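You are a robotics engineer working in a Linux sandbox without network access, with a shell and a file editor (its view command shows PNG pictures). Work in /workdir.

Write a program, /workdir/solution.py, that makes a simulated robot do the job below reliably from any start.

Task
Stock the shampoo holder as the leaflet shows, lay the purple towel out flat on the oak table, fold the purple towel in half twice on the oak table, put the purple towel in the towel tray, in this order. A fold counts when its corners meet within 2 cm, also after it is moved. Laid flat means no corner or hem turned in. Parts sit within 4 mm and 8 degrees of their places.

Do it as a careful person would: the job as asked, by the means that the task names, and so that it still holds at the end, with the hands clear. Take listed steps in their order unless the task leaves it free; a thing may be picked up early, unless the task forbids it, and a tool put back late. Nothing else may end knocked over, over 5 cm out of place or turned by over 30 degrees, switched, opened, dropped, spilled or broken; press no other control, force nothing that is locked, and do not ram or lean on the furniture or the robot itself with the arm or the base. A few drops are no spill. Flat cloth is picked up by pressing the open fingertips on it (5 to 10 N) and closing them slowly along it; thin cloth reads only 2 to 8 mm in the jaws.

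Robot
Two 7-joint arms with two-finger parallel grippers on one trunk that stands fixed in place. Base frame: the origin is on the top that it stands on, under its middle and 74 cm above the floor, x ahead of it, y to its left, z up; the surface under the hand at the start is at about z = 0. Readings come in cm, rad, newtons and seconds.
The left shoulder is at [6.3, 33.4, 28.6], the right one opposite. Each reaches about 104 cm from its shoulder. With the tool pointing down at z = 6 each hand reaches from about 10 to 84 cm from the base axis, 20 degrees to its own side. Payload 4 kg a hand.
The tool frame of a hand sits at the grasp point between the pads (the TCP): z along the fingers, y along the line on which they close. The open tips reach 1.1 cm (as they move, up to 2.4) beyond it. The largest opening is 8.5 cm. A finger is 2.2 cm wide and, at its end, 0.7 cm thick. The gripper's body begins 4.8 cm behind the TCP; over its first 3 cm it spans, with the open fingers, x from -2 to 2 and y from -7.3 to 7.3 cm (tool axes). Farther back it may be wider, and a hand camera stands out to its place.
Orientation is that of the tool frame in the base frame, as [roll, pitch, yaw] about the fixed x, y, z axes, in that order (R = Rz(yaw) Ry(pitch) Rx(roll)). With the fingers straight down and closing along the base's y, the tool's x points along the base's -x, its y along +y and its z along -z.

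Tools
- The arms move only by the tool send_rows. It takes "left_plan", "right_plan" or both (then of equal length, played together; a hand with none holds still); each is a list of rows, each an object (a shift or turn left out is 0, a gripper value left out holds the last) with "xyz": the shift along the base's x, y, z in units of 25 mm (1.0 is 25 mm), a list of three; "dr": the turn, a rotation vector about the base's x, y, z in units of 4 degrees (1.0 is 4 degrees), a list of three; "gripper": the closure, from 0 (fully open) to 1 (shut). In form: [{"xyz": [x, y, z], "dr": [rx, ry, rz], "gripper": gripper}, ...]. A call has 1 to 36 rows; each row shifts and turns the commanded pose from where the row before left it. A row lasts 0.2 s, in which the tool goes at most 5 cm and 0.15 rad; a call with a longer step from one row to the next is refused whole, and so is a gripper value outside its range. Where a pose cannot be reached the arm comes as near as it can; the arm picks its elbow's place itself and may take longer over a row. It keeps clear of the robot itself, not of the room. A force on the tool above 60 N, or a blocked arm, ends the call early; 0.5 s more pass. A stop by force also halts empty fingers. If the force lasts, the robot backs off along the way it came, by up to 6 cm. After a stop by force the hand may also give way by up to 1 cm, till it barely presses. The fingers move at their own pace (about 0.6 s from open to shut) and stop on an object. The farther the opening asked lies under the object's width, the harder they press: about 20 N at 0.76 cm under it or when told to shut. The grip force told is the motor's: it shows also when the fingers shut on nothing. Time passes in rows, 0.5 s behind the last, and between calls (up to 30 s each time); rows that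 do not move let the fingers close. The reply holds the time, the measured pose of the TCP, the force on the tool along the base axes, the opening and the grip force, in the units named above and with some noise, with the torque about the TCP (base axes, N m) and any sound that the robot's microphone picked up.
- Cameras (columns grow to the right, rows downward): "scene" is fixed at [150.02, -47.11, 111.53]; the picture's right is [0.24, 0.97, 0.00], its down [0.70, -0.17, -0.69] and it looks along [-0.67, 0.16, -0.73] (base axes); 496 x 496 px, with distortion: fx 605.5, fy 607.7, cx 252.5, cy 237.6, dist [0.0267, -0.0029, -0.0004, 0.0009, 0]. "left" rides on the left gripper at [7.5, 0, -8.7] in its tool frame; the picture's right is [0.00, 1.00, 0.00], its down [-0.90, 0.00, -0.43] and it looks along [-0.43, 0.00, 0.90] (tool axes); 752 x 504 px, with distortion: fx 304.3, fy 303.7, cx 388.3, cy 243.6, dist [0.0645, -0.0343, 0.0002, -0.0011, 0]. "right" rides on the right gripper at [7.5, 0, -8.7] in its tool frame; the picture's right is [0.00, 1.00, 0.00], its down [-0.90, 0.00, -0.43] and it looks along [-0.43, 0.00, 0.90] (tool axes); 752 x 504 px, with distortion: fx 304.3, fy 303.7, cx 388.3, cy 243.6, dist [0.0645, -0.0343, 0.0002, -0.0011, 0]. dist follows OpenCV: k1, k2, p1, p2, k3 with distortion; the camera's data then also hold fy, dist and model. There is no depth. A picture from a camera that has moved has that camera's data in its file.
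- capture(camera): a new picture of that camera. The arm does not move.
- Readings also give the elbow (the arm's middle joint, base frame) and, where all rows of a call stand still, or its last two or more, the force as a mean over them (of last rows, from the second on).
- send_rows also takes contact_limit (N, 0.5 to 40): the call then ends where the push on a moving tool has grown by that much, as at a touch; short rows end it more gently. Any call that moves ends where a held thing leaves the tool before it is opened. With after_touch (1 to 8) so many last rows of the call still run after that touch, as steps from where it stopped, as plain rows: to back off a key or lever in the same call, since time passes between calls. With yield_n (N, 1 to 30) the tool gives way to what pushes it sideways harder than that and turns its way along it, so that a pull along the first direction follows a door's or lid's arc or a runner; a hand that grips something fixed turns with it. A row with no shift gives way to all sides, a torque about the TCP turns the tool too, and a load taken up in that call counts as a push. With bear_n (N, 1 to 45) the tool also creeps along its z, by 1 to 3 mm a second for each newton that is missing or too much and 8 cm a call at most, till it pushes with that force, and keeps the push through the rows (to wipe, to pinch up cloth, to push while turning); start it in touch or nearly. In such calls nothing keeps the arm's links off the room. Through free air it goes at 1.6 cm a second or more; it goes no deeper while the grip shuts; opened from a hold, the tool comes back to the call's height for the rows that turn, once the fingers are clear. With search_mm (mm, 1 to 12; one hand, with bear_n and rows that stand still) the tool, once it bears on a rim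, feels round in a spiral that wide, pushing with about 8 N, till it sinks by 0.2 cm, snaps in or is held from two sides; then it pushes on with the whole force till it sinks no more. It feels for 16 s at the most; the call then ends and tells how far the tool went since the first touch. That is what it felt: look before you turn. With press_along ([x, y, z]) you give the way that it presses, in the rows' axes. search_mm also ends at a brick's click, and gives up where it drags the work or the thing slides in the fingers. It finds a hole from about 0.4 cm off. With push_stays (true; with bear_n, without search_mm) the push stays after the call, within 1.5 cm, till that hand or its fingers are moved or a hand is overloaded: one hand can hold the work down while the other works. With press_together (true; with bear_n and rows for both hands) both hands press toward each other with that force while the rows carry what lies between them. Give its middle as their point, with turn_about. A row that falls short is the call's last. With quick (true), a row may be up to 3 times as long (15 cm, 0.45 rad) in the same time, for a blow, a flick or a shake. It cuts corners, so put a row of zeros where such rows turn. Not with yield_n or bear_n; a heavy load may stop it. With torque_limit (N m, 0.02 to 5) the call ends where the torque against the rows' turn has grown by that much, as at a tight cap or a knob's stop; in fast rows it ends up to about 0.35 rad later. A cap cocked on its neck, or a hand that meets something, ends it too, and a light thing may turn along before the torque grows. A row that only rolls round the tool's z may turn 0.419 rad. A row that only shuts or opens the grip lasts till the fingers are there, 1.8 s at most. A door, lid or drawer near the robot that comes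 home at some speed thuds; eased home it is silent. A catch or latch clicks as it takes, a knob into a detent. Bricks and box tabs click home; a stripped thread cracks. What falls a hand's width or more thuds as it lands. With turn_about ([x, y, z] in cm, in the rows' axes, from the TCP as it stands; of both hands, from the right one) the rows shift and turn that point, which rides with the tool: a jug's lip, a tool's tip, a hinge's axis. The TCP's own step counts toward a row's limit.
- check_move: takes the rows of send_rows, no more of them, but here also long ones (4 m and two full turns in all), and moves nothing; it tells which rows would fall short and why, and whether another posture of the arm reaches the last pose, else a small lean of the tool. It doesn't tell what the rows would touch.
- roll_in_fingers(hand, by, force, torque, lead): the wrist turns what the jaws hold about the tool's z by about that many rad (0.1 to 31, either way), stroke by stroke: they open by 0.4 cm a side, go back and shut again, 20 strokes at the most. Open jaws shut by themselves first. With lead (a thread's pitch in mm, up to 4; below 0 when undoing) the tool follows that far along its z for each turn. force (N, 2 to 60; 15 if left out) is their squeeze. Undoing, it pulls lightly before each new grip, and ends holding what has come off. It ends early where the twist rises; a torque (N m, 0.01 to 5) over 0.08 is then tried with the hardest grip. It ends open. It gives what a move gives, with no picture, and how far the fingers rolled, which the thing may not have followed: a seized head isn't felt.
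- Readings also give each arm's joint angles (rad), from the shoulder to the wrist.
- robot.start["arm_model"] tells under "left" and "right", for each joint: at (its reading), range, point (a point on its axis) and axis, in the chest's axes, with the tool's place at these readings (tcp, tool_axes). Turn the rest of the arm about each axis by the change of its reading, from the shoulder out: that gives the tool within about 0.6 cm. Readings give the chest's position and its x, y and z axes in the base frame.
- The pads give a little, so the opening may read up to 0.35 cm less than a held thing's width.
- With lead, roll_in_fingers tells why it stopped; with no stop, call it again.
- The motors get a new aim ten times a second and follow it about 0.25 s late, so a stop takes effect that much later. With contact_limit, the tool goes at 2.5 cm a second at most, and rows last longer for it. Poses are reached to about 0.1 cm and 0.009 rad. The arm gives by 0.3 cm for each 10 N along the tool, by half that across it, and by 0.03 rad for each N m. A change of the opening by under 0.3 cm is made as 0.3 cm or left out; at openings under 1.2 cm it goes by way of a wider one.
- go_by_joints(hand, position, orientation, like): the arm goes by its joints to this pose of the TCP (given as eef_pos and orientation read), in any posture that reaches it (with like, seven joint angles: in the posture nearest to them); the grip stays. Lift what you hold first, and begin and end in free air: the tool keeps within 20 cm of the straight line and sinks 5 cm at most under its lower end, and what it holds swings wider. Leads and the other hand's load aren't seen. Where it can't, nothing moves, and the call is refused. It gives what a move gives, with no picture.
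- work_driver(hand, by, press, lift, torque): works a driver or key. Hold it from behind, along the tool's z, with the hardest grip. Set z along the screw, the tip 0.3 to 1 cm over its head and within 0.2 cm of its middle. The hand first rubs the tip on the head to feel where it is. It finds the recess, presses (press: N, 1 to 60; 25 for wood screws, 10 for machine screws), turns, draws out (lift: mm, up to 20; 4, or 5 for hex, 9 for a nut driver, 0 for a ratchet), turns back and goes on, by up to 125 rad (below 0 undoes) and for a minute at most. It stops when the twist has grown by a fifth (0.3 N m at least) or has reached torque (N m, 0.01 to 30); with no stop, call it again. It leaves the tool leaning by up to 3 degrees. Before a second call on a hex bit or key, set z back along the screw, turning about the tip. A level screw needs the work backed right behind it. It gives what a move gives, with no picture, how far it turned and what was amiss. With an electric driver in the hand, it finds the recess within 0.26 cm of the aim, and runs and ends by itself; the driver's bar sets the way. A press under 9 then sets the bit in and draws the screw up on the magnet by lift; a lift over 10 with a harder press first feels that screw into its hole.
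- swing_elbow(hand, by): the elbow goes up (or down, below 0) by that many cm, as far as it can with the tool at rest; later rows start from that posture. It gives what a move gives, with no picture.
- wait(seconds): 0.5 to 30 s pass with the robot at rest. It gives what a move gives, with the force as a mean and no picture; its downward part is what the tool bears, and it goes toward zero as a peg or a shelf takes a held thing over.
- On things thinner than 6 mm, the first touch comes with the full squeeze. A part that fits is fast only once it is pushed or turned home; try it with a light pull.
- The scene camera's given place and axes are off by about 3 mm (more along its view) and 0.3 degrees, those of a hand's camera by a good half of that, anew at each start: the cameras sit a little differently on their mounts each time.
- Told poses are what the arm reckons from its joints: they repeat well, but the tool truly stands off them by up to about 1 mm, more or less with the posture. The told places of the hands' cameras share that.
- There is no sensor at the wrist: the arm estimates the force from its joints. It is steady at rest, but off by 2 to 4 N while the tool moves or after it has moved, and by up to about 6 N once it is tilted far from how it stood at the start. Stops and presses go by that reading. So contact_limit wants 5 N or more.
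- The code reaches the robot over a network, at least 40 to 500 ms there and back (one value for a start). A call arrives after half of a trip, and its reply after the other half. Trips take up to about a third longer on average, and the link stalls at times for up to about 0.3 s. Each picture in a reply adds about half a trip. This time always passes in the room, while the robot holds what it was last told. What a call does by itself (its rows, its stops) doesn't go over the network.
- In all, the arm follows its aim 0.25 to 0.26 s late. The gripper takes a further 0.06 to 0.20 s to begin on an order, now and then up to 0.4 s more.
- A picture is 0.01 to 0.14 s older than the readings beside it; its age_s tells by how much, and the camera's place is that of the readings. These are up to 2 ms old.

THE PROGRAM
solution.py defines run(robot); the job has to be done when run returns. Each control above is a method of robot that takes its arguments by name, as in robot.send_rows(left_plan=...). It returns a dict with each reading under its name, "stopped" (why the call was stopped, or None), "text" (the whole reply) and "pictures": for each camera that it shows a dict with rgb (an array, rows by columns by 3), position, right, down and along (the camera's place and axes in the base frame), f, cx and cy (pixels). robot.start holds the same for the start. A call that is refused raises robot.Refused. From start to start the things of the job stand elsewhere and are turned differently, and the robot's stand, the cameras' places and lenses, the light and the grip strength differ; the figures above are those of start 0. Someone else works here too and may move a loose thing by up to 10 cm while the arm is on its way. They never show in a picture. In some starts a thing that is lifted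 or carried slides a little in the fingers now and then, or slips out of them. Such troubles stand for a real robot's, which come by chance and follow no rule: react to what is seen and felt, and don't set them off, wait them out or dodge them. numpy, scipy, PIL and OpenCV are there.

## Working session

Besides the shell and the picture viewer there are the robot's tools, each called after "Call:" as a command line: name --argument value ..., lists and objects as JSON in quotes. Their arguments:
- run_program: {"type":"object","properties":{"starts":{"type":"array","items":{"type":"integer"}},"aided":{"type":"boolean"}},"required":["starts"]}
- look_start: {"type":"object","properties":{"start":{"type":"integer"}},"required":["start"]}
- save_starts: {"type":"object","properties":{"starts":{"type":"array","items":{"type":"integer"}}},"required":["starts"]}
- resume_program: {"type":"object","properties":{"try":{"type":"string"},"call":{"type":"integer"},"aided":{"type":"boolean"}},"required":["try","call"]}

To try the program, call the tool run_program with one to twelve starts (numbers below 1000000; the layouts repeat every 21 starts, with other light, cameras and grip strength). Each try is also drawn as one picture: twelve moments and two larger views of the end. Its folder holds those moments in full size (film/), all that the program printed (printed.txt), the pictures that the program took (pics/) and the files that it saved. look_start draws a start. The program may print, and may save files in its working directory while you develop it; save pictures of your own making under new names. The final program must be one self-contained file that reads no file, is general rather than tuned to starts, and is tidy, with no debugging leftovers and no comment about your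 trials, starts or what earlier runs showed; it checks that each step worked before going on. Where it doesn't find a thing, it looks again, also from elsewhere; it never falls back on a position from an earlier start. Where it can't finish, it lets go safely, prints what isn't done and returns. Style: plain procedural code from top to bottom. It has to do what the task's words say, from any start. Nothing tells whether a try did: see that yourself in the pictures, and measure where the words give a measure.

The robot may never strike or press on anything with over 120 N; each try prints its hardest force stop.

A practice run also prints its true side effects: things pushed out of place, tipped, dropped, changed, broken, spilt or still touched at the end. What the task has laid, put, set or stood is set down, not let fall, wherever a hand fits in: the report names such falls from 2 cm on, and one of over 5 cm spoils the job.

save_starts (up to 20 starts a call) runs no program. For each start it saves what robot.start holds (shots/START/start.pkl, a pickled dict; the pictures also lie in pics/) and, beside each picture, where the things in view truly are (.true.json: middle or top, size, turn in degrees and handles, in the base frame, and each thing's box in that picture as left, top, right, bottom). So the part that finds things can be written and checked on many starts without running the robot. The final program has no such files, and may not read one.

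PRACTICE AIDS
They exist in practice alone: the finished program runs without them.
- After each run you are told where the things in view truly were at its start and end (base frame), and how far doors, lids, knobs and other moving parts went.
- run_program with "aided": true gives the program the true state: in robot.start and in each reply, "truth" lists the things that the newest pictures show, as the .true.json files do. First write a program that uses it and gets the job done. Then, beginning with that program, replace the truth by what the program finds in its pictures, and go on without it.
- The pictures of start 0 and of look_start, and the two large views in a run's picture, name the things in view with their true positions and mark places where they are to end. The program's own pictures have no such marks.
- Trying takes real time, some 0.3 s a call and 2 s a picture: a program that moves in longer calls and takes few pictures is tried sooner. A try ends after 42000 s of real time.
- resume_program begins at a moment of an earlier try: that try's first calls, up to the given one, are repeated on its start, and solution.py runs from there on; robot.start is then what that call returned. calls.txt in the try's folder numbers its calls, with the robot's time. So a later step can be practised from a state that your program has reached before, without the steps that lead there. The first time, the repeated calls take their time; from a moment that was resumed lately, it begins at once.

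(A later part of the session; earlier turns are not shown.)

```bash
cd /workdir; cat src/e_fold.py src/e_main.py
```

```text
# ---------------------------------------------------------------- folding it and putting it away

RUMPLED, FLAT, HALVED, QUARTERED, IN_TRAY = range(5)
FOLDED = np.array([22.0, 13.2])
GOOD_GAP = 1.3
ARC = np.linspace(0, np.pi, 9)
# Where a folded-over edge is laid, from its goal along the towel's ways, since the cloth rolls on when it is let go:
# for the first fold at the open end and at the other end, and for the second fold. Then the steps that this should leave.
OFFSETS = np.array([(1.1, -2.75), (1.1, -3.6), (-4.85, 0.35)])
STAGGER = np.array([(0.95, -0.1), (-1.0, 0.2), (-1.0, 0.05)])
# The fingertips' way down into the tray, from its middle along the towel's ways; the towel that hangs from them.
LAY = np.array([(-1, -1.9, 22), (0, -1.7, 15), (10, 1.3, 9), (14, 2.7, 6.5), (16, 3.4, 6), (15, 3.1, 4.6)])
HANGING = np.array([(0, 0, 2.4, drop, radius) for drop, radius in ((3, 6.0), (7, 6.5), (11, 5.5))])
# For a deep and a light stroke: the height of the fingertips, and how far each layer goes along with them.
STROKE_HEIGHTS = (1.5, 2.2)
FOLLOW = np.array([(0, 0.42, 0.62, 0.78), (0, 0.16, 0.32, 0.78)])


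def offsets_for(ways):
    """The offsets for folding toward this corner of the towel's place, as corrected so far."""
    axis = direction(world['spread'][2])
    return state.setdefault(('offsets', ways[0] @ axis > 0, ways[1] @ normal(axis) > 0), OFFSETS.copy())


def fold_options(edge, inward, goal, style, apex, rise):
    """The two ways round in which a hand can take an edge and bring it over to a point in an arc."""
    start, shares = held_point(edge, inward, style), (1 - np.cos(ARC)) / 4 + ARC / (2 * np.pi)
    tips = (start + np.outer(shares, at_height(goal, rise) - start) + np.outer(apex * np.sin(ARC), UP))[1:]
    return [((edge, inward, heading, style), tips, [heading] * len(tips), 0.0)
            for heading in bearing(inward) + np.array([1, -1]) * np.pi / 2]


def plan_first_fold(corners):
    """Brings one long edge over onto the other, with a hand at each end; also gives the ways to the open end and side."""
    plans = []
    for first, second, third, fourth in (corners, np.roll(corners, 2, 0)):
        along, onto = unit(second - first), unit(third - fourth)
        ends = ((first + INSET * along, fourth + INSET * onto), (second - INSET * along, third - INSET * onto))
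        after, way = min((min(plan_second_fold(*pair, normal(onto))[0], 100), way) for pair, way in (((fourth, third), 1), ((third, fourth), -1)))
        ways = np.array([way * onto, normal(onto)])
        offsets = (offsets_for(ways)[:2] @ ways)[::-way]
        cost, grips, routes = plan_hands({hand: fold_options(edge, normal(along), goal + offset, NIP, 9.0, 1.15)
                                          for hand, (edge, goal), offset in zip(hands_for(first, second), ends, offsets)})
        plans.append((cost + 0.5 * after, grips, routes, ways))
    return cheapest(plans)


def plan_second_fold(corner, goal, side):
    """Brings one end over onto the other, given their open corners, such that the result can be carried to the tray."""
    ways = np.array([unit(goal - corner), side])
    edge, onto = np.array([corner, goal + offsets_for(ways)[2] @ ways]) - 5.6 * side
    cost, grips, routes = cheapest(plan_hands({hand: fold_options(edge, ways[0], onto, WIDE_NIP, 15.0, 2.1)}) for hand in HANDS)
    return cost + min(plan_carry(goal, ways)[0], 200), grips, routes


def plan_carry(corner, ways):
    """Pinches a ridge beside the open corner, so that all layers are held there, and trails the towel along the tray."""
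    edge, tray, plans = corner - 3.2 * ways[1], world['tray'], []
    start = held_point(edge, -ways[0], RIDGE)[:2]
    for along in (direction(tray[2] + np.pi / 2), direction(tray[2] - np.pi / 2)):
        swing = bearing(along) - bearing(ways[0])
        laid = ways @ turned(swing * UP)[:2, :2].T
        tips = [at_height(start + shift @ ways, z) for *shift, z in ((-1, 0, 5), (-5, -1.5, 13), (-8, -2.5, 22))]
        tips += [at_height(tray[:2] + shift @ laid, z) for *shift, z in LAY]
        options = [((edge, -ways[0], heading, RIDGE), tips, [heading] * 3 + [heading + swing] * len(LAY), 0.0)
                   for heading in bearing(ways[0]) + np.array([1, -1]) * np.pi / 2]
        cost, grips, routes = cheapest(plan_hands({hand: options}) for hand in HANDS)
        plans.append((cost + min(plan_tug(tray[:2] + (1.0, 0.5) @ laid, along)[0], 100), grips, routes, laid))
    return cheapest(plans)


def plan_tug(edge, inward):
    """Draws the folded end back along the tray, which pulls the ridge out of all layers."""
    start = held_point(edge, inward, TUG)[:2]
    tips = [at_height(start - shift * inward, 1.3) for shift in (1.0, (start - world['tray'][:2]) @ inward + 9.2)]
    options = [((edge, inward, heading, TUG), tips, [heading] * 2, 0.0) for heading in bearing(inward) + np.array([1, -1]) * np.pi / 2]
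    return cheapest(plan_hands({hand: options}) for hand in HANDS)


def bring_over(grips, routes):
    """Lifts an edge, checks that no layer of it stays behind, and lays it over, still holding it."""
    take_towel(grips, routes)
    carry_towel({hand: poses[1:3] for hand, poses in routes.items()})
    for hand, (edge, inward, _, _) in grips.items():
        strip = edge + np.array([across * inward + along * normal(inward) for across in (0.7, 1.2, 1.7) for along in (-1, 0, 1)])
        purple, seen = sample(look(hand), 'purple', at_height(strip, 0.4))
        log('   left behind', r1((purple * seen).mean(), 2), r1(seen.mean(), 2), opening(hand), tt())
        if (purple * seen).mean() > 0.5:
            carry_towel({hand: [poses[1], (poses[0][0] + 0.8 * UP, poses[0][1])] for hand, poses in routes.items()})
            release_towel(list(grips), 6.0)
            raise Trouble('a layer was left behind')
    carry_towel({hand: poses[3:] for hand, poses in routes.items()})


def overshoot(hand, across):
    """How far a held edge will pass the one below it when let go, going by the width from that one to the crease."""
    (position, rotation), steps = pose(hand), np.arange(-15, 10, 0.05)
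    along = unit(pose(other(hand))[0] - position)
    starts = position + fingertip(0.5) * rotation[:, 2] + np.outer(np.arange(-0.5, 2, 0.2), along)
    purple = sample(look(hand), 'purple', at_height(starts[:, None, :2] + np.outer(steps, across), 1.0))[0] > 0.5
    widths = [np.ptp(steps[line]) if line.any() else 0.0 for line in ndimage.binary_opening(purple, np.ones((1, 9)))]
    log('   widths', hand, r1(np.percentile(widths, 75), 2), r1(widths[::2], 2))
    return TOWEL[1] - 0.7 - 2 * np.percentile(widths, 75)


def fold_once(outline):
    """Lays one long edge over, and does so again in a shorter or longer arc till the crease lies in the middle."""
    _, grips, routes, ways = plan_first_fold(flat_corners(outline))
    log('plan F1', r1(_))
    bring_over(grips, routes)
    hands = sorted(HANDS, key=lambda hand: -grips[hand][0] @ ways[0])
    wanted, cuts = (STAGGER + offsets_for(ways) - OFFSETS)[:2, 1], np.zeros(2)
    outward, arcs = np.outer(np.sin(ARC), UP) - np.outer(np.cos(ARC), at_height(ways[1], 0.0)), routes
    for _ in range(4):
        errors = np.array([overshoot(hand, ways[1]) for hand in hands]) - wanted
        log('   OVER', r1(errors + wanted, 2), 'wanted', r1(wanted, 2), 'cuts', r1(cuts, 2), tt())
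        if not 0.7 < abs(errors).max() < 5.5:
            break
        cuts, back = np.clip(cuts + errors, -1.5, 4.0), {hand: arcs[hand][7:4:-1] for hand in hands}
        arcs = {hand: [(position - cut * way, rotation) for (position, rotation), way in zip(routes[hand], outward)]
                for hand, cut in zip(hands, cuts)}
        carry_towel({hand: back[hand] + arcs[hand][3:] for hand in hands})
    release_towel(hands, 5.5)
    state['ways'] = ways


def fold_again(outline):
    ways = state['ways']
    _, grips, routes = plan_second_fold(corner_of(outline, ways * [[-1], [1]]), corner_of(outline, ways), ways[1])
    log('plan F2', r1(_))
    bring_over(grips, routes)
    release_towel(list(grips), 6.5)
    note_towel(world['towel'] + np.r_[TOWEL[0] / 4 * ways[0], 0], FOLDED)


def fair_gap():
    """The widest measured gap between corners that is let pass; the margin shrinks each time the towel is begun anew."""
    return min(1.5 + 0.04 * state['beginnings'], 1.8)


def folds_meet(outline, fresh):
    """Whether the corners meet on the table. How fresh folds have come out corrects the offsets for the next ones."""
    corners, doubt = measure_corners(corner_of(outline, state['ways']), state['ways'])
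    if fresh:
        lowest, second, third, top = corners
        steps = [second - lowest, (top - third) * (1, -1), (top[0] - second[0], corners[2:, 1].max() - corners[:2, 1].max())]
        offsets = offsets_for(state['ways'])
        offsets[:] = np.clip(offsets - 0.5 * np.clip(steps - STAGGER, -1.6, 1.6), OFFSETS - 1.5, OFFSETS + 1.5)
        log('offsets', r1(offsets - OFFSETS, 2))
    return widest_gap(corners) + doubt <= min(fair_gap() + 0.2, 1.9)


def unfold(outline):
    """Takes the top layer alone by its corner and trails the towel out, to begin anew."""
    tip = (1.0, 0, corner_of(outline, state['ways']), -state['ways'])
    log('UNFOLD')
    state['beginnings'] += 1
    lay_by_one(*cheapest(plan_drag(tip, outline, hand, way, PEEL) for hand in HANDS for way in (1, -1))[1:])


def locate_tray():
    """Notes where the tray stands now, looking the whole table over if it is not near to where it was."""
    for _ in range(3):
        view = look_over(world['tray'], world['tray'][2])
        place, quality = fit_place([view], 'thing', world['tray'], at_height(rectangle(TRAY), 2.2), 3.0, 0.6)
        log('tray', r1(world['tray'], 2), r1(place, 2), r1(quality, 2), tr('towel tray'))
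        if quality > 0.8:
            return note('tray', place)
        find_tray(tour(0.15))


def carry_to_tray(outline):
    """Lays the towel along the tray with its open end over the rim, where the ridge can fall open without folding in."""
    _, grips, routes, ways = plan_carry(corner_of(outline, state['ways']), state['ways'])
    log('plan carry', r1(_), r1(ways, 2))
    take_towel(grips, routes)
    (hand, poses), = routes.items()
    carry_towel({hand: poses[1:4]}, 1.5)
    travel(hand, poses[4], load=HANGING, ignore=['towel'], step=2.5)
    carry_towel({hand: poses[5:8]}, 1.2)
    carry_towel({hand: poses[8:]}, 0.6)
    release_towel([hand], OPEN)
    state['ways'] = ways
    note_towel(np.r_[world['tray'][:2] + 7 * ways[0], bearing(ways[0])], FOLDED)


def along_tray():
    """The tray's long axis, pointing toward the towel's open end."""
    along = direction(world['tray'][2] + np.pi / 2)
    return along * np.sign(along @ state['ways'][0])


def overhangs(outline):
    return ((outline - world['tray'][:2]) @ along_tray()).max() > TRAY[1] / 2 - 0.8


def tug_into_tray(outline):
    along = along_tray()
    _, grips, routes = plan_tug(rim_point(outline, world['towel'][:2], -along), along)
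    log('plan tug', r1(_))
    take_towel(grips, routes)
    carry_towel({hand: poses[1:] for hand, poses in routes.items()}, 0.8)
    release_towel(list(grips), 6.0)
    note_towel(np.r_[world['tray'][:2], bearing(along)], FOLDED)


def stroke(corner, ways, shift, height):
    """Slides the upper layers of the towel in the tray along its ways, with two fingertips and the hand as upright as it can be."""
    width, start = 5.0, corner - (6.0, 6.0) @ ways
    tips = np.array([at_height(start + share * shift @ ways, z) for share, z in ((0, 8), (0, height), (1, height), (1, 8))])
    rotations = (turned((bearing(ways[1]) + np.array([[1], [-1]]) * np.pi / 2) * UP)[:, None] @ LEANED).reshape(-1, 3, 3)
    positions = at_tip(tips[:, None], rotations, width)
    leaning = np.tile(length(LEANS) + 30 * LEANS[:, 1] ** 2, 2)
    gaps = np.array([room(hand, (positions, rotations), width).min(0) for hand in HANDS])
    side, best = np.unravel_index(np.argmin(0.3 * tightness(gaps) + leaning), gaps.shape)
    hand, poses = HANDS[side], [(position, rotations[best]) for position in positions[:, best]]
    log('STROKE', r1(shift), height, hand, r1(LEANS[best % len(LEANS)]), r1(gaps[side, best]), r1(ways, 3), tt())
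    if gaps[side, best] < -0.3:
        raise Trouble('the towel cannot be reached where it lies')
    park(other(hand))
    travel(hand, poses[0], width)
    if not move({hand: poses[1:]}, 0.6):
        move({hand: [(pose(hand)[0] + 5 * UP, poses[0][1])]})
        raise Trouble('the hand met something')
    log('   stroked', tt())


def settle_in_tray(outline):
    """Strokes the layers till their corners meet well; tells whether the towel then lies in the tray as it should."""
    shifts = np.stack(np.meshgrid(*[np.arange(-8, 9) * 0.35] * 4), -1).reshape(-1, 2, 2)
    locate_tray()
    for spare in range(6, -1, -1):
        if stage_of(outline, IN_TRAY) != IN_TRAY or within(world['tray'], TRAY, outline).min() < -0.6:
            return False
        ways = own_ways(state['ways'])
        corner = corner_of(outline, ways)
        corners, doubt = measure_corners(corner, ways)
        gap, gaps = widest_gap(corners) + doubt, widest_gap(corners + FOLLOW.T @ shifts) + doubt
        best = np.argmin(np.maximum(gaps, 0.95) + 0.08 * length(shifts).sum(1))
        if gap <= GOOD_GAP or not spare or gaps[best] > min(gap - 0.15, 2.0):
            return gap <= fair_gap()
        for shift, height in zip(shifts[best], STROKE_HEIGHTS):
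            if shift.any():
                stroke(corner, ways, shift, height)
        outline = observe_towel(1.9)


def folded_size(outline):
    """The length along two lines near the sides, and the width along two lines near the ends."""
    place, size = box_of(outline)
    sizes = []
    for way, offset in ((direction(place[2]), size[1] / 2 - 2.5), (normal(direction(place[2])), size[0] / 2 - 2.5)):
        origins = [place[:2] + side * offset * normal(way) for side in (1, -1)]
        sizes.append([length(rim_point(outline, origin, way) - rim_point(outline, origin, -way)) for origin in origins])
    return np.array(sizes)


def stage_of(outline, before):
    """How far the towel has come, from its outline and the stage at which it last was."""
    sizes = folded_size(outline)
    log('sizes', r1(sizes, 2), r1(area(outline) / box_of(outline)[1].prod(), 3), 'tray', r1(within(world['tray'], TRAY, outline).min(), 2))
    if before >= QUARTERED and within(world['tray'], TRAY, world['towel']) > 0 and (abs(box_of(outline)[1] - FOLDED) < (6.0, 4.0)).all():
        return IN_TRAY
    if before >= HALVED and (abs(sizes.T - FOLDED) < (2.5, 2.0)).all():
        return QUARTERED
    if before in (FLAT, HALVED) and (abs(sizes.T - (TOWEL[0], FOLDED[1])) < (2.5, 1.5)).all():
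        return HALVED
    return RUMPLED if flat_corners(outline) is None else FLAT


def put_towel_away():
    """Lays the towel flat, folds it twice and puts it in the tray, going by what each look shows."""
    choose_spread()
    state.update(lays=[], shares=[], beginnings=0)
    stage, rounds = RUMPLED, 0
    for _ in range(160):
        try:
            outline = observe_towel((0.4, 0.9, 1.4, 1.9, 1.9)[stage])
            before, stage = stage, stage_of(outline, stage)
            log('STAGE', stage)
            rounds = rounds + 1 if stage == before else 1
            if stage >= HALVED:
                state.update(ways=own_ways(state['ways']), lays=[world['towel'][None, :2]] * 3, shares=[])
            if stage == RUMPLED or rounds > 6:
                stage = RUMPLED
                open_further(outline)
            elif stage == FLAT:
                fold_once(outline)
            elif stage == HALVED:
                fold_again(outline)
            elif stage == QUARTERED and folds_meet(outline, before == HALVED):
                locate_tray()
                carry_to_tray(outline)
            elif stage == IN_TRAY and overhangs(outline) and rounds < 4:
                tug_into_tray(outline)
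            elif stage == IN_TRAY and settle_in_tray(outline):
                return
            else:
                stage = RUMPLED
                unfold(outline)
        except Trouble:
            log('TROUBLE', sys.exc_info()[1])
            with suppress(Trouble):
                set_towel_down()
            draw_back()
    raise Trouble('the towel would not go as planned')

# ---------------------------------------------------------------- the job

def run(robot):
    state.update(robot=robot, reading=robot.start, setbacks=0)
    steps = [(survey, 'finding the things'),
             (stock_holder, 'stocking the shampoo holder'),
             (put_towel_away, 'laying out the purple towel, folding it twice and putting it in the tray'),
             (stock_holder, 'checking that the holder is still stocked')]
    try:
        while steps:
            steps[0][0]()
            steps.pop(0)
    except Trouble as trouble:
        print(f'Stopped, since {trouble}. Not done: ' + '; '.join(words for _, words in steps))
    draw_back()
```

```bash
cd /workdir; cat src/d_towel.py
```

```text
# ---------------------------------------------------------------- seeing the towel

TOWEL = np.array([43.5, 26.0])
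STEP = 0.2


def footprint(views, around, height):
    """The outline of the largest purple patch, anticlockwise in even steps, and its points at which no view sees on."""
    fine = 0.15
    cells = around[:2] + np.stack(np.meshgrid(*[np.arange(-48, 48, fine)] * 2), -1)
    purple, known = np.zeros((2, *cells.shape[:2]))
    for view in views[::-1]:
        values, seen = sample(view, 'purple', at_height(cells, height))
        purple, known = np.where(seen > 0, values, purple), np.maximum(known, seen)
    mask = cv2.morphologyEx((purple > 0.5).astype(np.uint8), cv2.MORPH_OPEN, np.ones((3, 3)))
    mask = cv2.morphologyEx(mask, cv2.MORPH_CLOSE, cv2.getStructuringElement(cv2.MORPH_ELLIPSE, (9, 9)))
    contours = cv2.findContours(mask, cv2.RETR_EXTERNAL, cv2.CHAIN_APPROX_NONE)[0]
    if max(map(cv2.contourArea, contours), default=0) * fine ** 2 < 15:
        return None, None
    columns, rows = max(contours, key=cv2.contourArea)[::-1, 0].T
    hidden = ndimage.minimum_filter(known, 7, mode='constant')[rows, columns] == 0
    points = ndimage.gaussian_filter1d(cells[rows, columns], 1.5, axis=0, mode='wrap')
    points = np.vstack([points, points[:1]])
    gone = np.r_[0, np.cumsum(length(np.diff(points, axis=0)))]
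    outline = np.stack([np.interp(np.arange(0, gone[-1], STEP), gone, axis) for axis in points.T], -1)
    return outline, cells[rows, columns][hidden]


def box_of(outline):
    """The place, with x along the long side, and the size of the smallest rectangle round an outline."""
    centre, size, angle = cv2.minAreaRect(outline.astype(np.float32))
    return np.r_[centre, np.radians(angle) + (size[0] < size[1]) * np.pi / 2], np.sort(size)[::-1]


def area(outline):
    return cv2.contourArea(outline.astype(np.float32))


def note_towel(place, size):
    world['towel'] = np.array(place, float)
    blocks['towel'] = [(*place, *np.maximum(size / 2 - 2, 0), 2.0, 3.0)]


def spot_towel(views):
    """Notes roughly where the towel lies, from views of the whole table."""
    patches, count = ndimage.label((from_above(views, 'purple', 1.5)[0] > 0.7) & (within(world['table'], TABLE) > 0))
    if count == 0:
        raise Trouble('the towel was not found')
    note_towel(*box_of(GRID[patches == 1 + np.argmax(np.bincount(patches.ravel())[1:])]))


def observe_towel(height=0.4):
    """Looks at the towel from above till its whole outline is seen, and returns that."""
    views, target = [], world['towel']
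    for _ in range(7):
        views.append(without(look_over(target, world['towel'][2] + np.pi / 2), ['leaflet'] + list(PARTS)))
        outline, hidden = footprint(views, world['towel'], height)
        if outline is None:
            spot_towel(tour(0.15))
            views, target = [], world['towel']
        elif len(hidden) > 3 and len(views) < 4:
            target = hidden[random.integers(len(hidden))]
        else:
            note_towel(*box_of(outline))
            log('towel', r1(world['towel'], 2), r1(box_of(outline)[1], 2), 'area', r1(area(outline) / TOWEL.prod(), 3), len(views), tt())
            return outline
    raise Trouble('the towel was not found')


def find_tips(outline):
    """The outline's convex tips, each as (likeness to a true corner, index, point, directions of its two edges)."""
    index, legs = np.arange(len(outline)), []
    for steps in (np.arange(3, 21), -np.arange(3, 21)):
        points = outline[(index[:, None] + steps) % len(outline)]
        middle = points.mean(1)
        along = unit(points[:, 9:].mean(1) - points[:, :9].mean(1))
        legs.append((middle, along, ((points - middle[:, None]) * normal(along)[:, None]).sum(-1).std(1)))
    (first, ahead, rough), (second, behind, uneven) = legs
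    angles = bearing(behind) - bearing(ahead)
    angles %= 2 * np.pi
    crossing = first + ahead * (((second - first) * normal(behind)).sum(-1) / np.minimum(-np.sin(angles), -0.2))[:, None]
    blunt = length(crossing - outline)
    flaws = ((angles - np.pi / 2) / 0.35) ** 2 + (rough ** 2 + uneven ** 2) / 0.15 ** 2 + (blunt / 0.7) ** 2
    flaws[angles > 2.6] = np.inf
    best = index[(flaws == ndimage.minimum_filter1d(flaws, 31, mode='wrap')) & np.isfinite(flaws)]
    return [(1 / (1 + flaws[i] / 2), i, crossing[i] if blunt[i] < 0.8 else outline[i], (ahead[i], behind[i])) for i in best]


def flat_corners(outline):
    """The four corners, anticlockwise and beginning with a long edge, if the towel lies flat; else None."""
    tips = sorted(find_tips(outline), key=lambda tip: -tip[0])[:4]
    if len(tips) < 4 or tips[-1][0] < 0.5 or area(outline) < 0.96 * TOWEL.prod():
        return None
    corners = np.array([tip[2] for tip in sorted(tips, key=lambda tip: tip[1])])
    corners = np.roll(corners, int(length(corners[1] - corners[0]) < length(corners[2] - corners[1])), 0)
    sides = length(np.roll(corners, -1, 0) - corners).reshape(2, 2)
    skew = length(corners[2] - corners[0]) - length(corners[3] - corners[1])
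    log('flat?', r1(sides, 2), r1(skew, 2), r1([tip[0] for tip in tips], 2))
    return corners if (abs(sides - TOWEL) < (1.5, 1.0)).all() and abs(skew) < 2.0 else None


def rim_point(outline, origin, way):
    """Where a line from inside leaves the outline."""
    offsets = outline - origin
    near = (abs(offsets @ normal(way)) < 1.0) & (offsets @ way > 0)
    return origin + way * (np.median(offsets[near] @ way) if near.any() else 0.0)


# ---------------------------------------------------------------- handling cloth

# Ways to take an edge: the opening, the finger that stays (1 inner, -1 outer) and how far inside the edge it stands,
# the height that the lower finger aims for, how much higher the inner finger is, the most roll spent on that, the
# closing per row, the least reading of a good grip, the roll at letting go, the height of the edge, and the cost of a tilt.
NIP = dict(width=4.0, stays=1, pin=3.5, depth=-0.1, step=0.19, roll=0.08, pace=1.0, least=0.1, ending=0.0, top=0.4, tilt=8)
WIDE_NIP = dict(width=6.0, stays=1, pin=5.2, depth=-0.2, step=0.7, roll=0.3, pace=0.6, least=0.6, ending=-0.6, top=0.4, tilt=50)
RIDGE = dict(width=8.0, stays=-1, pin=1.3, depth=1.1, step=0.0, roll=0.0, pace=0.5, least=1.5, ending=0.0, top=1.6, tilt=30)
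TUG = dict(width=5.5, stays=1, pin=4.8, depth=-0.15, step=1.3, roll=0.3, pace=0.6, least=0.7, ending=0.3, top=1.5, tilt=15)
PEEL = dict(width=5.0, stays=1, pin=4.5, depth=1.6, step=0.0, roll=0.0, pace=1.0, least=0.1, ending=0.0, top=1.6, tilt=8)
INSET = 1.8
LEANS = np.array([(tilt, roll) for tilt in np.arange(-5, 6) * 0.2 for roll in np.arange(-4, 5) * 0.2])
LEANED = np.array([tool(0.0, *lean) for lean in LEANS])


def room(hand, path, width):
    return np.minimum(slack(hand, *path), clearance(hand, path, width, ignore=['towel'], alone=True))


def tightness(gap):
    """What it costs to have little room; it rises steeply where there is none."""
    return 0.5 * np.maximum(3 - gap, 0) + 10 * np.maximum(0.5 - gap, 0)


def held_point(edge, inward, style):
    """Where the shut fingertips are after taking an edge."""
    in_tray = within(world['tray'], TRAY, edge) > 0
    return at_height(edge + (style['pin'] - 0.3 * style['stays']) * inward, 0.4 + 0.5 * in_tray)


def lean_along(hand, grip, tips, headings):
    """Poses that take the fingertips from a grip through points, leaning as little as reach and room allow; their cost."""
    edge, inward, heading, style = grip
    rotations = turned(np.r_[heading, headings][:, None] * UP)[:, None] @ LEANED
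    tips = np.vstack([held_point(edge, inward, style), tips])
    positions = at_tip(tips[:, None], rotations)
    costs = tightness(room(hand, (positions, rotations), 4.0)) + length(LEANS)
    opened = at_tip(tips[0] - at_height(inward, 0.0) * style['stays'] * (style['width'] / 2 - 0.3), rotations[0], style['width'])
    side = np.sign(inward @ normal(direction(heading)))
    costs[0] += tightness(room(hand, (opened, rotations[0]), style['width'])) + style['tilt'] * LEANS[:, 0] ** 2
    costs[0] += 1000 * (abs(LEANS[:, 1] - side * style['roll']) > 0.11)
    costs[-1] += 4 * LEANS[:, 0] ** 2 + 30 * (LEANS[:, 1] - side * style['ending']) ** 2
    changes = length(LEANS[:, None] - LEANS)
    _, wrists, _, _, twists = posture(hand, positions, rotations)
    spins, turns = bearing(wrists - SHOULDER[hand]) + twists, abs(wrap(np.diff(np.r_[heading, headings])))
    total, origins = costs[0], []
    for k, distance in enumerate(length(np.diff(tips, axis=0))):
        long_way_round = (abs(spins[k + 1] - spins[k, :, None]) > np.pi) & (turns[k] < 1.5)
        options = total[:, None] + 30 * changes ** 2 / (distance + 1) + 50 * long_way_round
        origins.append(options.argmin(0))
        total = options.min(0) + costs[k + 1]
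    chosen = [total.argmin()]
    for origin in origins[::-1]:
        chosen.insert(0, origin[chosen[0]])
    return [(positions[k, s], rotations[k, s]) for k, s in enumerate(chosen)], total.min()


def plan_hands(options):
    """The cheapest of the options for each hand, as (cost, grips, routes); the cost is infinite if it does not work.

    An option is (grip, fingertip points, headings, own cost), and a grip is (edge point, inward way, heading, style)."""
    choices = [[(hand, grip, *lean_along(hand, grip, tips, headings), extra) for grip, tips, headings, extra in own]
               for hand, own in options.items()]
    combinations = sorted(itertools.product(*choices), key=lambda picks: sum(pick[3] + pick[4] for pick in picks))
    for picks in combinations[:4]:
        routes = {hand: poses for hand, _, poses, _, _ in picks}
        paths = through(routes, 2.5)
        gaps = [room(hand, paths[hand], 1.0).min() for hand in paths]
        gaps += [room(hand, routes[hand][0], grip[3]['width']) for hand, grip, *_ in picks]
        if len(paths) == 2:
            gaps.append(arms_apart(*[spheres(hand, *paths[hand], 3.0) for hand in paths]).min() - 3)
        if min(gaps) > -0.3:
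            return sum(pick[3] + pick[4] for pick in picks), {pick[0]: pick[1] for pick in picks}, routes
    return np.inf, None, None


def cheapest(plans):
    return min(plans, key=lambda plan: plan[0], default=(np.inf, None, None))


def pinch(hand, grip, rotation):
    """Takes an edge: one fingertip presses on the cloth and stays, the other slides in along the table."""
    edge, inward, heading, style = grip
    width = style['width']
    floor = held_point(edge, inward, style)[2] - 0.4
    upright_jaws = tool(heading, np.arctan2(-rotation[2, 0], -rotation[2, 2]))

    def fingers(gap, height):
        roll, gap = min(style['step'] / (gap + 0.7), style['roll']), max(gap, 0.6)
        rotation = turned(-roll * at_height(normal(inward), 0.0)) @ upright_jaws
        middle = edge + inward * (style['pin'] - style['stays'] * gap / 2 * np.cos(roll))
        return at_tip(at_height(middle, floor + height), rotation, gap), rotation

    travel(hand, fingers(width, 7.0), width)
    steps = np.arange(-2.0, 2.0, 0.05)
    purple, seen = sample(look(hand), 'purple', at_height(edge + steps[:, None] * inward, floor + style['top']))
    shift = steps[np.argmax(np.cumsum((0.5 - purple) * seen))]
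    log('pinch', hand, r1(edge), r1(inward, 2), 'tilt', r1(np.arcsin(rotation[2, 0]), 2), 'shift', r1(shift, 2), r1(seen.mean(), 2))
    if seen.all():
        if abs(shift) > 1.8:
            raise Trouble('the towel is not where it was')
        edge = edge + shift * inward
    depth = style['depth']
    move({hand: [fingers(width, 5.0)]})
    if not move({hand: [fingers(width, depth + 1.4)]}, 0.5, contact_limit=12):
        depth += max(pose(hand)[0][2] - fingers(width, depth)[0][2] - 0.3, 0)
    gaps = np.r_[[width] * 4, np.linspace(width, 0, int(width / style['pace']) + 2)[1:], 0, 0, 0]
    heights = depth + np.r_[0.7, 0.3, np.zeros(len(gaps) - 3), 0.8]
    done = play({hand: [np.array(part) for part in zip(*map(fingers, gaps, heights))]}, gaps)
    log('   shut', done, r1(depth, 2), opening(hand), r1(force(hand)))
    if not done or opening(hand) < style['least']:
        raise Trouble('the towel is not in the fingers')


def take_towel(grips, routes):
    if grips is None:
        raise Trouble('the towel cannot be reached where it lies')
    for hand in HANDS:
        if hand not in grips or contorted(hand):
            park(hand)
    for hand in sorted(grips, key=lambda hand: length(pose(hand)[0][:2] - world['towel'][:2])):
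        pinch(hand, grips[hand], routes[hand][0][1])


def carry_towel(routes, step=2.0):
    if not move(routes, step) or min(opening(hand) for hand in routes) < 0.1:
        raise Trouble('the towel slipped')


def release_towel(hands, width):
    log('   laid', [opening(hand) for hand in hands], tt())
    paths = {}
    for hand in hands:
        position, rotation = pose(hand)
        rise = (width - 1) / 2 * abs(rotation[2, 1]) * UP
        away = unit(UP - rotation[:, 2])
        steps = np.array([0.4 * rise, 0.8 * rise, rise, rise] + [rise + gone * away for gone in (1.5, 4, 7, 10)])
        paths[hand] = position + steps, np.repeat(rotation[None], len(steps), 0)
    play(paths, np.r_[0.4 * width, 0.7 * width, [width] * 6])


def set_towel_down():
    """After a mishap: lowers whatever the hands may still hold till it touches, and lets go."""
    hands = [hand for hand in HANDS if opening(hand) < 2.2]
    holding = [hand for hand in hands if opening(hand) > 0.1]
    for hand in hands:
        if hand not in holding:
            set_opening([hand], 3.0)
    for hand in holding:
        position, rotation = pose(hand)
        spots = position[:2] + np.linspace(0, 1, 6)[:, None] * (world['spread'][:2] - position[:2])
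        lows = [leaned(hand, at_height(spot, 7.0), tool(heading_of(rotation))) for spot in spots]
        low = max(lows, key=lambda low: min(room(hand, low, 5.0), clearance(hand, low, 5.0, ignore=['towel']), 3.0))
        if position[2] > 8:
            travel(hand, low, ignore=['towel'], step=2.0)
        world['towel'][:2] = pose(hand)[0][:2]
        release_towel([hand], 5.0)


# ---------------------------------------------------------------- laying the towel out

def hands_for(first, second):
    """Which hand takes which of two points, so that the arms do not cross."""
    middle = (first + second) / 2
    return HANDS if (first - second) @ normal(unit(middle)) > 0 else HANDS[::-1]


def choose_spread():
    """A place for the flat towel that is clear of everything, with both long edges within reach of both hands."""
    rim = polygon_outline(at_height(rectangle(TOWEL), 0.0), 3.0)(None)[0]
    rim = np.vstack([rim, at_height(rectangle(TOWEL), 0.0), 0.5 * rim])
    boxes = stand_boxes() + [box for name in blocks if name != 'towel' for box in blocks[name]]
    tilts = np.arange(-4, 5) * 0.2
    jaws = np.array([tool(flip, tilt) for flip in (0, np.pi) for tilt in tilts])

    def cost(place):
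        points = placed(place, rim)
        margin = min(box_distance(points, boxes).min(), within(world['table'], TABLE, points).min() + 1)
        if margin < 0:
            return 1000 - margin
        corners = placed(place, rectangle(TOWEL - (2 * INSET, 4.0)))
        rotations = turned(place[2] * UP) @ jaws
        edges = []
        for ends in (corners[:2], corners[2:]):
            total, arms = 0.0, []
            for hand, end in zip(hands_for(*ends), ends):
                positions = at_tip(at_height(end, 0.4), rotations)
                costs = tightness(room(hand, (positions, rotations), 5.0) - 1) + 8 * np.tile(tilts, 2) ** 2
                total += costs.min()
                arms.append(spheres(hand, positions[costs.argmin()], rotations[costs.argmin()], 5.0))
            edges.append(total + tightness(arms_apart(*arms) - 6))
        return 2 * tightness(margin - 1.5) + min(edges) + 0.5 * max(edges)

    table = world['table']
    places = [np.r_[placed(table, random.uniform(-0.5, 0.5, 2) * (np.array(TABLE) - TOWEL[1])), random.uniform(0, np.pi)]
              for _ in range(1500)]
    ranked = sorted((cost(place), *place) for place in places)
    for scatter in (4.0, 2.5, 1.5, 1.0):
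        places = np.repeat(np.array(ranked[:12])[:, 1:], 10, 0) + random.normal(0, scatter, (120, 3)) * (1, 1, 0.04)
        ranked = sorted(ranked[:12] + [(cost(place), *place) for place in places])
    log('spread', r1(ranked[0], 2))
    world['spread'] = np.array(ranked[0][1:])


def corner_grips(tip, toward, style):
    """The two ways round in which a hand can take a corner by the edge that runs most nearly toward a point."""
    _, _, point, legs = tip
    along, beside = sorted(legs, key=lambda leg: -leg @ (toward - point))
    inward = normal(along) * np.sign(normal(along) @ beside)
    sharp = max(along @ beside, 0) / max(inward @ beside, 0.5)
    edge = point + along * (INSET + sharp * style['pin'] / 2)
    return [(edge, inward, bearing(along) + flip, style) for flip in (0, np.pi)]


def plan_lay(first, second, way):
    """Takes two corners and lays the towel down on its place, moving one way across it."""
    centre, pair = world['spread'][:2], np.array([first[2], second[2]])
    across = way * normal(direction(world['spread'][2]))
    ends = placed(world['spread'], [(TOWEL[0] / 2 - INSET, 0), (INSET - TOWEL[0] / 2, 0)])
    hands = hands_for(*pair)
    ends = ends if hands_for(*ends) == hands else ends[::-1]
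    span = min(length(pair[0] - pair[1]) - 2 * INSET, TOWEL[0] - 2 * INSET - 3)
    swing = wrap(bearing(ends[0] - ends[1]) - bearing(pair[0] - pair[1]))
    options = {}
    for hand, tip, partner, end, side in zip(hands, (first, second), pair[::-1], ends, (1, -1)):
        options[hand] = []
        for grip in corner_grips(tip, partner, NIP):
            heading = grip[2] + swing
            heading += wrap(2 * (world['spread'][2] - heading)) / 2
            start, line = centre - 15.5 * across, bearing(pair[0] - pair[1])
            tips = [at_height(held_point(*grip[:2], NIP), 8.0)]
            tips += [at_height(pair.mean(0) + share * (start - pair.mean(0)) + side * span / 2 * direction(line + share * swing), z)
                     for share, z in ((0.15, 24), (0.6, 29), (1.0, 29))]
            tips += [at_height(end + shift * across, z) for shift, z in ((-15.5, 29), (-12.3, 22.3), (-2.3, 12.6), (7.2, 3.6), (10.4, 0.9))]
            headings = grip[2] + (heading - grip[2]) * np.r_[0, 0.15, 0.6, np.ones(6)]
            options[hand].append((grip, tips, headings, 0.0))
    return plan_hands(options)


def lay_by_two(grips, routes):
    """Hangs the towel by two corners, pulls the edge between them taut and lays it down."""
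    take_towel(grips, routes)
    carry_towel({hand: poses[1:5] for hand, poses in routes.items()}, 2.5)
    outward = {hand: unit(at_height(routes[hand][5][0] - routes[other(hand)][5][0], 0.0)) for hand in HANDS}
    log('   hang', [r1(force(hand)) for hand in HANDS], tt())
    move({hand: [(routes[hand][5][0] + 0.8 * outward[hand], routes[hand][5][1])] for hand in HANDS}, 0.3, contact_limit=6)
    log('   taut', r1(length(pose('left')[0] - pose('right')[0])), [r1(force(hand)) for hand in HANDS], tt())
    lack = {hand: ((routes[hand][5][0] - pose(hand)[0]) @ outward[hand] + 0.4) * outward[hand] for hand in HANDS}
    carry_towel({hand: [(position - lack[hand], rotation) for position, rotation in routes[hand][5:]] for hand in HANDS})
    state['lays'].append(np.array([pose(hand)[0][:2] for hand in HANDS]))
    release_towel(HANDS, 5.5)
    note_towel(world['spread'], TOWEL)


def plan_drag(tip, outline, hand, way, style=NIP):
    """Lifts the towel by one tip till it hangs free, and trails it out along its place."""
    along, middle = way * direction(world['spread'][2]), outline.mean(0)
    tips = [at_height(tip[2], 9.0), at_height((tip[2] + middle) / 2, 28.0), at_height(middle, 49.0)]
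    tips += [at_height(world['spread'][:2] + shift * along, z) for shift, z in ((-21, 49), (-14, 37), (11, 10), (22, 1.1))]
    options = []
    for grip in [grip for leg in tip[3] for grip in corner_grips(tip, tip[2] + leg, style)]:
        heading = grip[2] + bearing(along) - bearing(-tip[3][0] - tip[3][1])
        options.append((grip, tips, [grip[2]] * 3 + [heading] * 4, 0.0))
    return plan_hands({hand: options})


def lay_by_one(grips, routes):
    take_towel(grips, routes)
    carry_towel({hand: poses[1:] for hand, poses in routes.items()}, 2.5)
    release_towel(list(grips), 5.5)
    note_towel(world['spread'], TOWEL)
    state['lays'] = []


def pair_worth(first, second, outline):
    """How much it promises to hang the towel by two tips: most for the ends of a long edge, then for any far apart."""
    gap, steps = length(first[2] - second[2]), abs(first[1] - second[1])
    straight = min(steps, len(outline) - steps) * STEP < 1.08 * gap
    if not TOWEL[1] + 4 < gap < TOWEL[0] + 2:
        return 0.0
    corners = first[0] * second[0] * (1.3 if straight and gap > TOWEL[0] - 8 else 1.0)
    return corners + 0.15 * gap / TOWEL[0]


def open_further(outline):
    """One step toward a flat towel: by a long edge if one shows, else by the best tip.

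    The longer its area has stayed the same, the more the choice is left to chance."""
    tips = find_tips(outline)
    log('tips', [(r1(tip[0], 2), r1(tip[2])) for tip in tips])
    share = area(outline) / TOWEL.prod()
    state['shares'] = [before for before in state['shares'] if abs(before - share) < 0.07] + [share]
    doubt, pairs = min(0.1 * (len(state['shares']) - 1), 0.5), []
    for pair in itertools.combinations(tips, 2) if share > (0.4 if len(state['lays']) < 3 else 0.8) else ():
        repeats = sum(all(length(held - tip[2]).min() < 7 for tip in pair) for held in state['lays'][-2:]) - (share > 0.8)
        pairs.append((pair_worth(*pair, outline) * random.lognormal(0, doubt) * 0.4 ** max(repeats, 0), pair))
    pairs = sorted((pair for pair in pairs if pair[0] > 0.1), key=lambda pair: -pair[0])[:4]
    plan = cheapest((cost - 25 * worth, grips, routes) for worth, pair in pairs
                    for cost, grips, routes in (plan_lay(*pair, way) for way in (1, -1)))
    log('pairs', [(r1(worth, 2), r1(pair[0][2]), r1(pair[1][2])) for worth, pair in pairs], r1(plan[0]))
    if plan[1] and random.random() > doubt - 0.2:
        return lay_by_two(*plan[1:])
    tips = sorted(((tip[0] * random.lognormal(0, doubt), tip) for tip in tips), key=lambda tip: -tip[0])
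    for some in (tips[:2], tips[2:]):
        plan = cheapest((cost - 40 * worth, grips, routes) for worth, tip in some for hand in HANDS
                        for cost, grips, routes in (plan_drag(tip, outline, hand, way) for way in (1, -1)))
        log('drag', r1(plan[0]))
        if plan[1]:
            return lay_by_one(*plan[1:])
    raise Trouble('no part of the towel is within reach')
```

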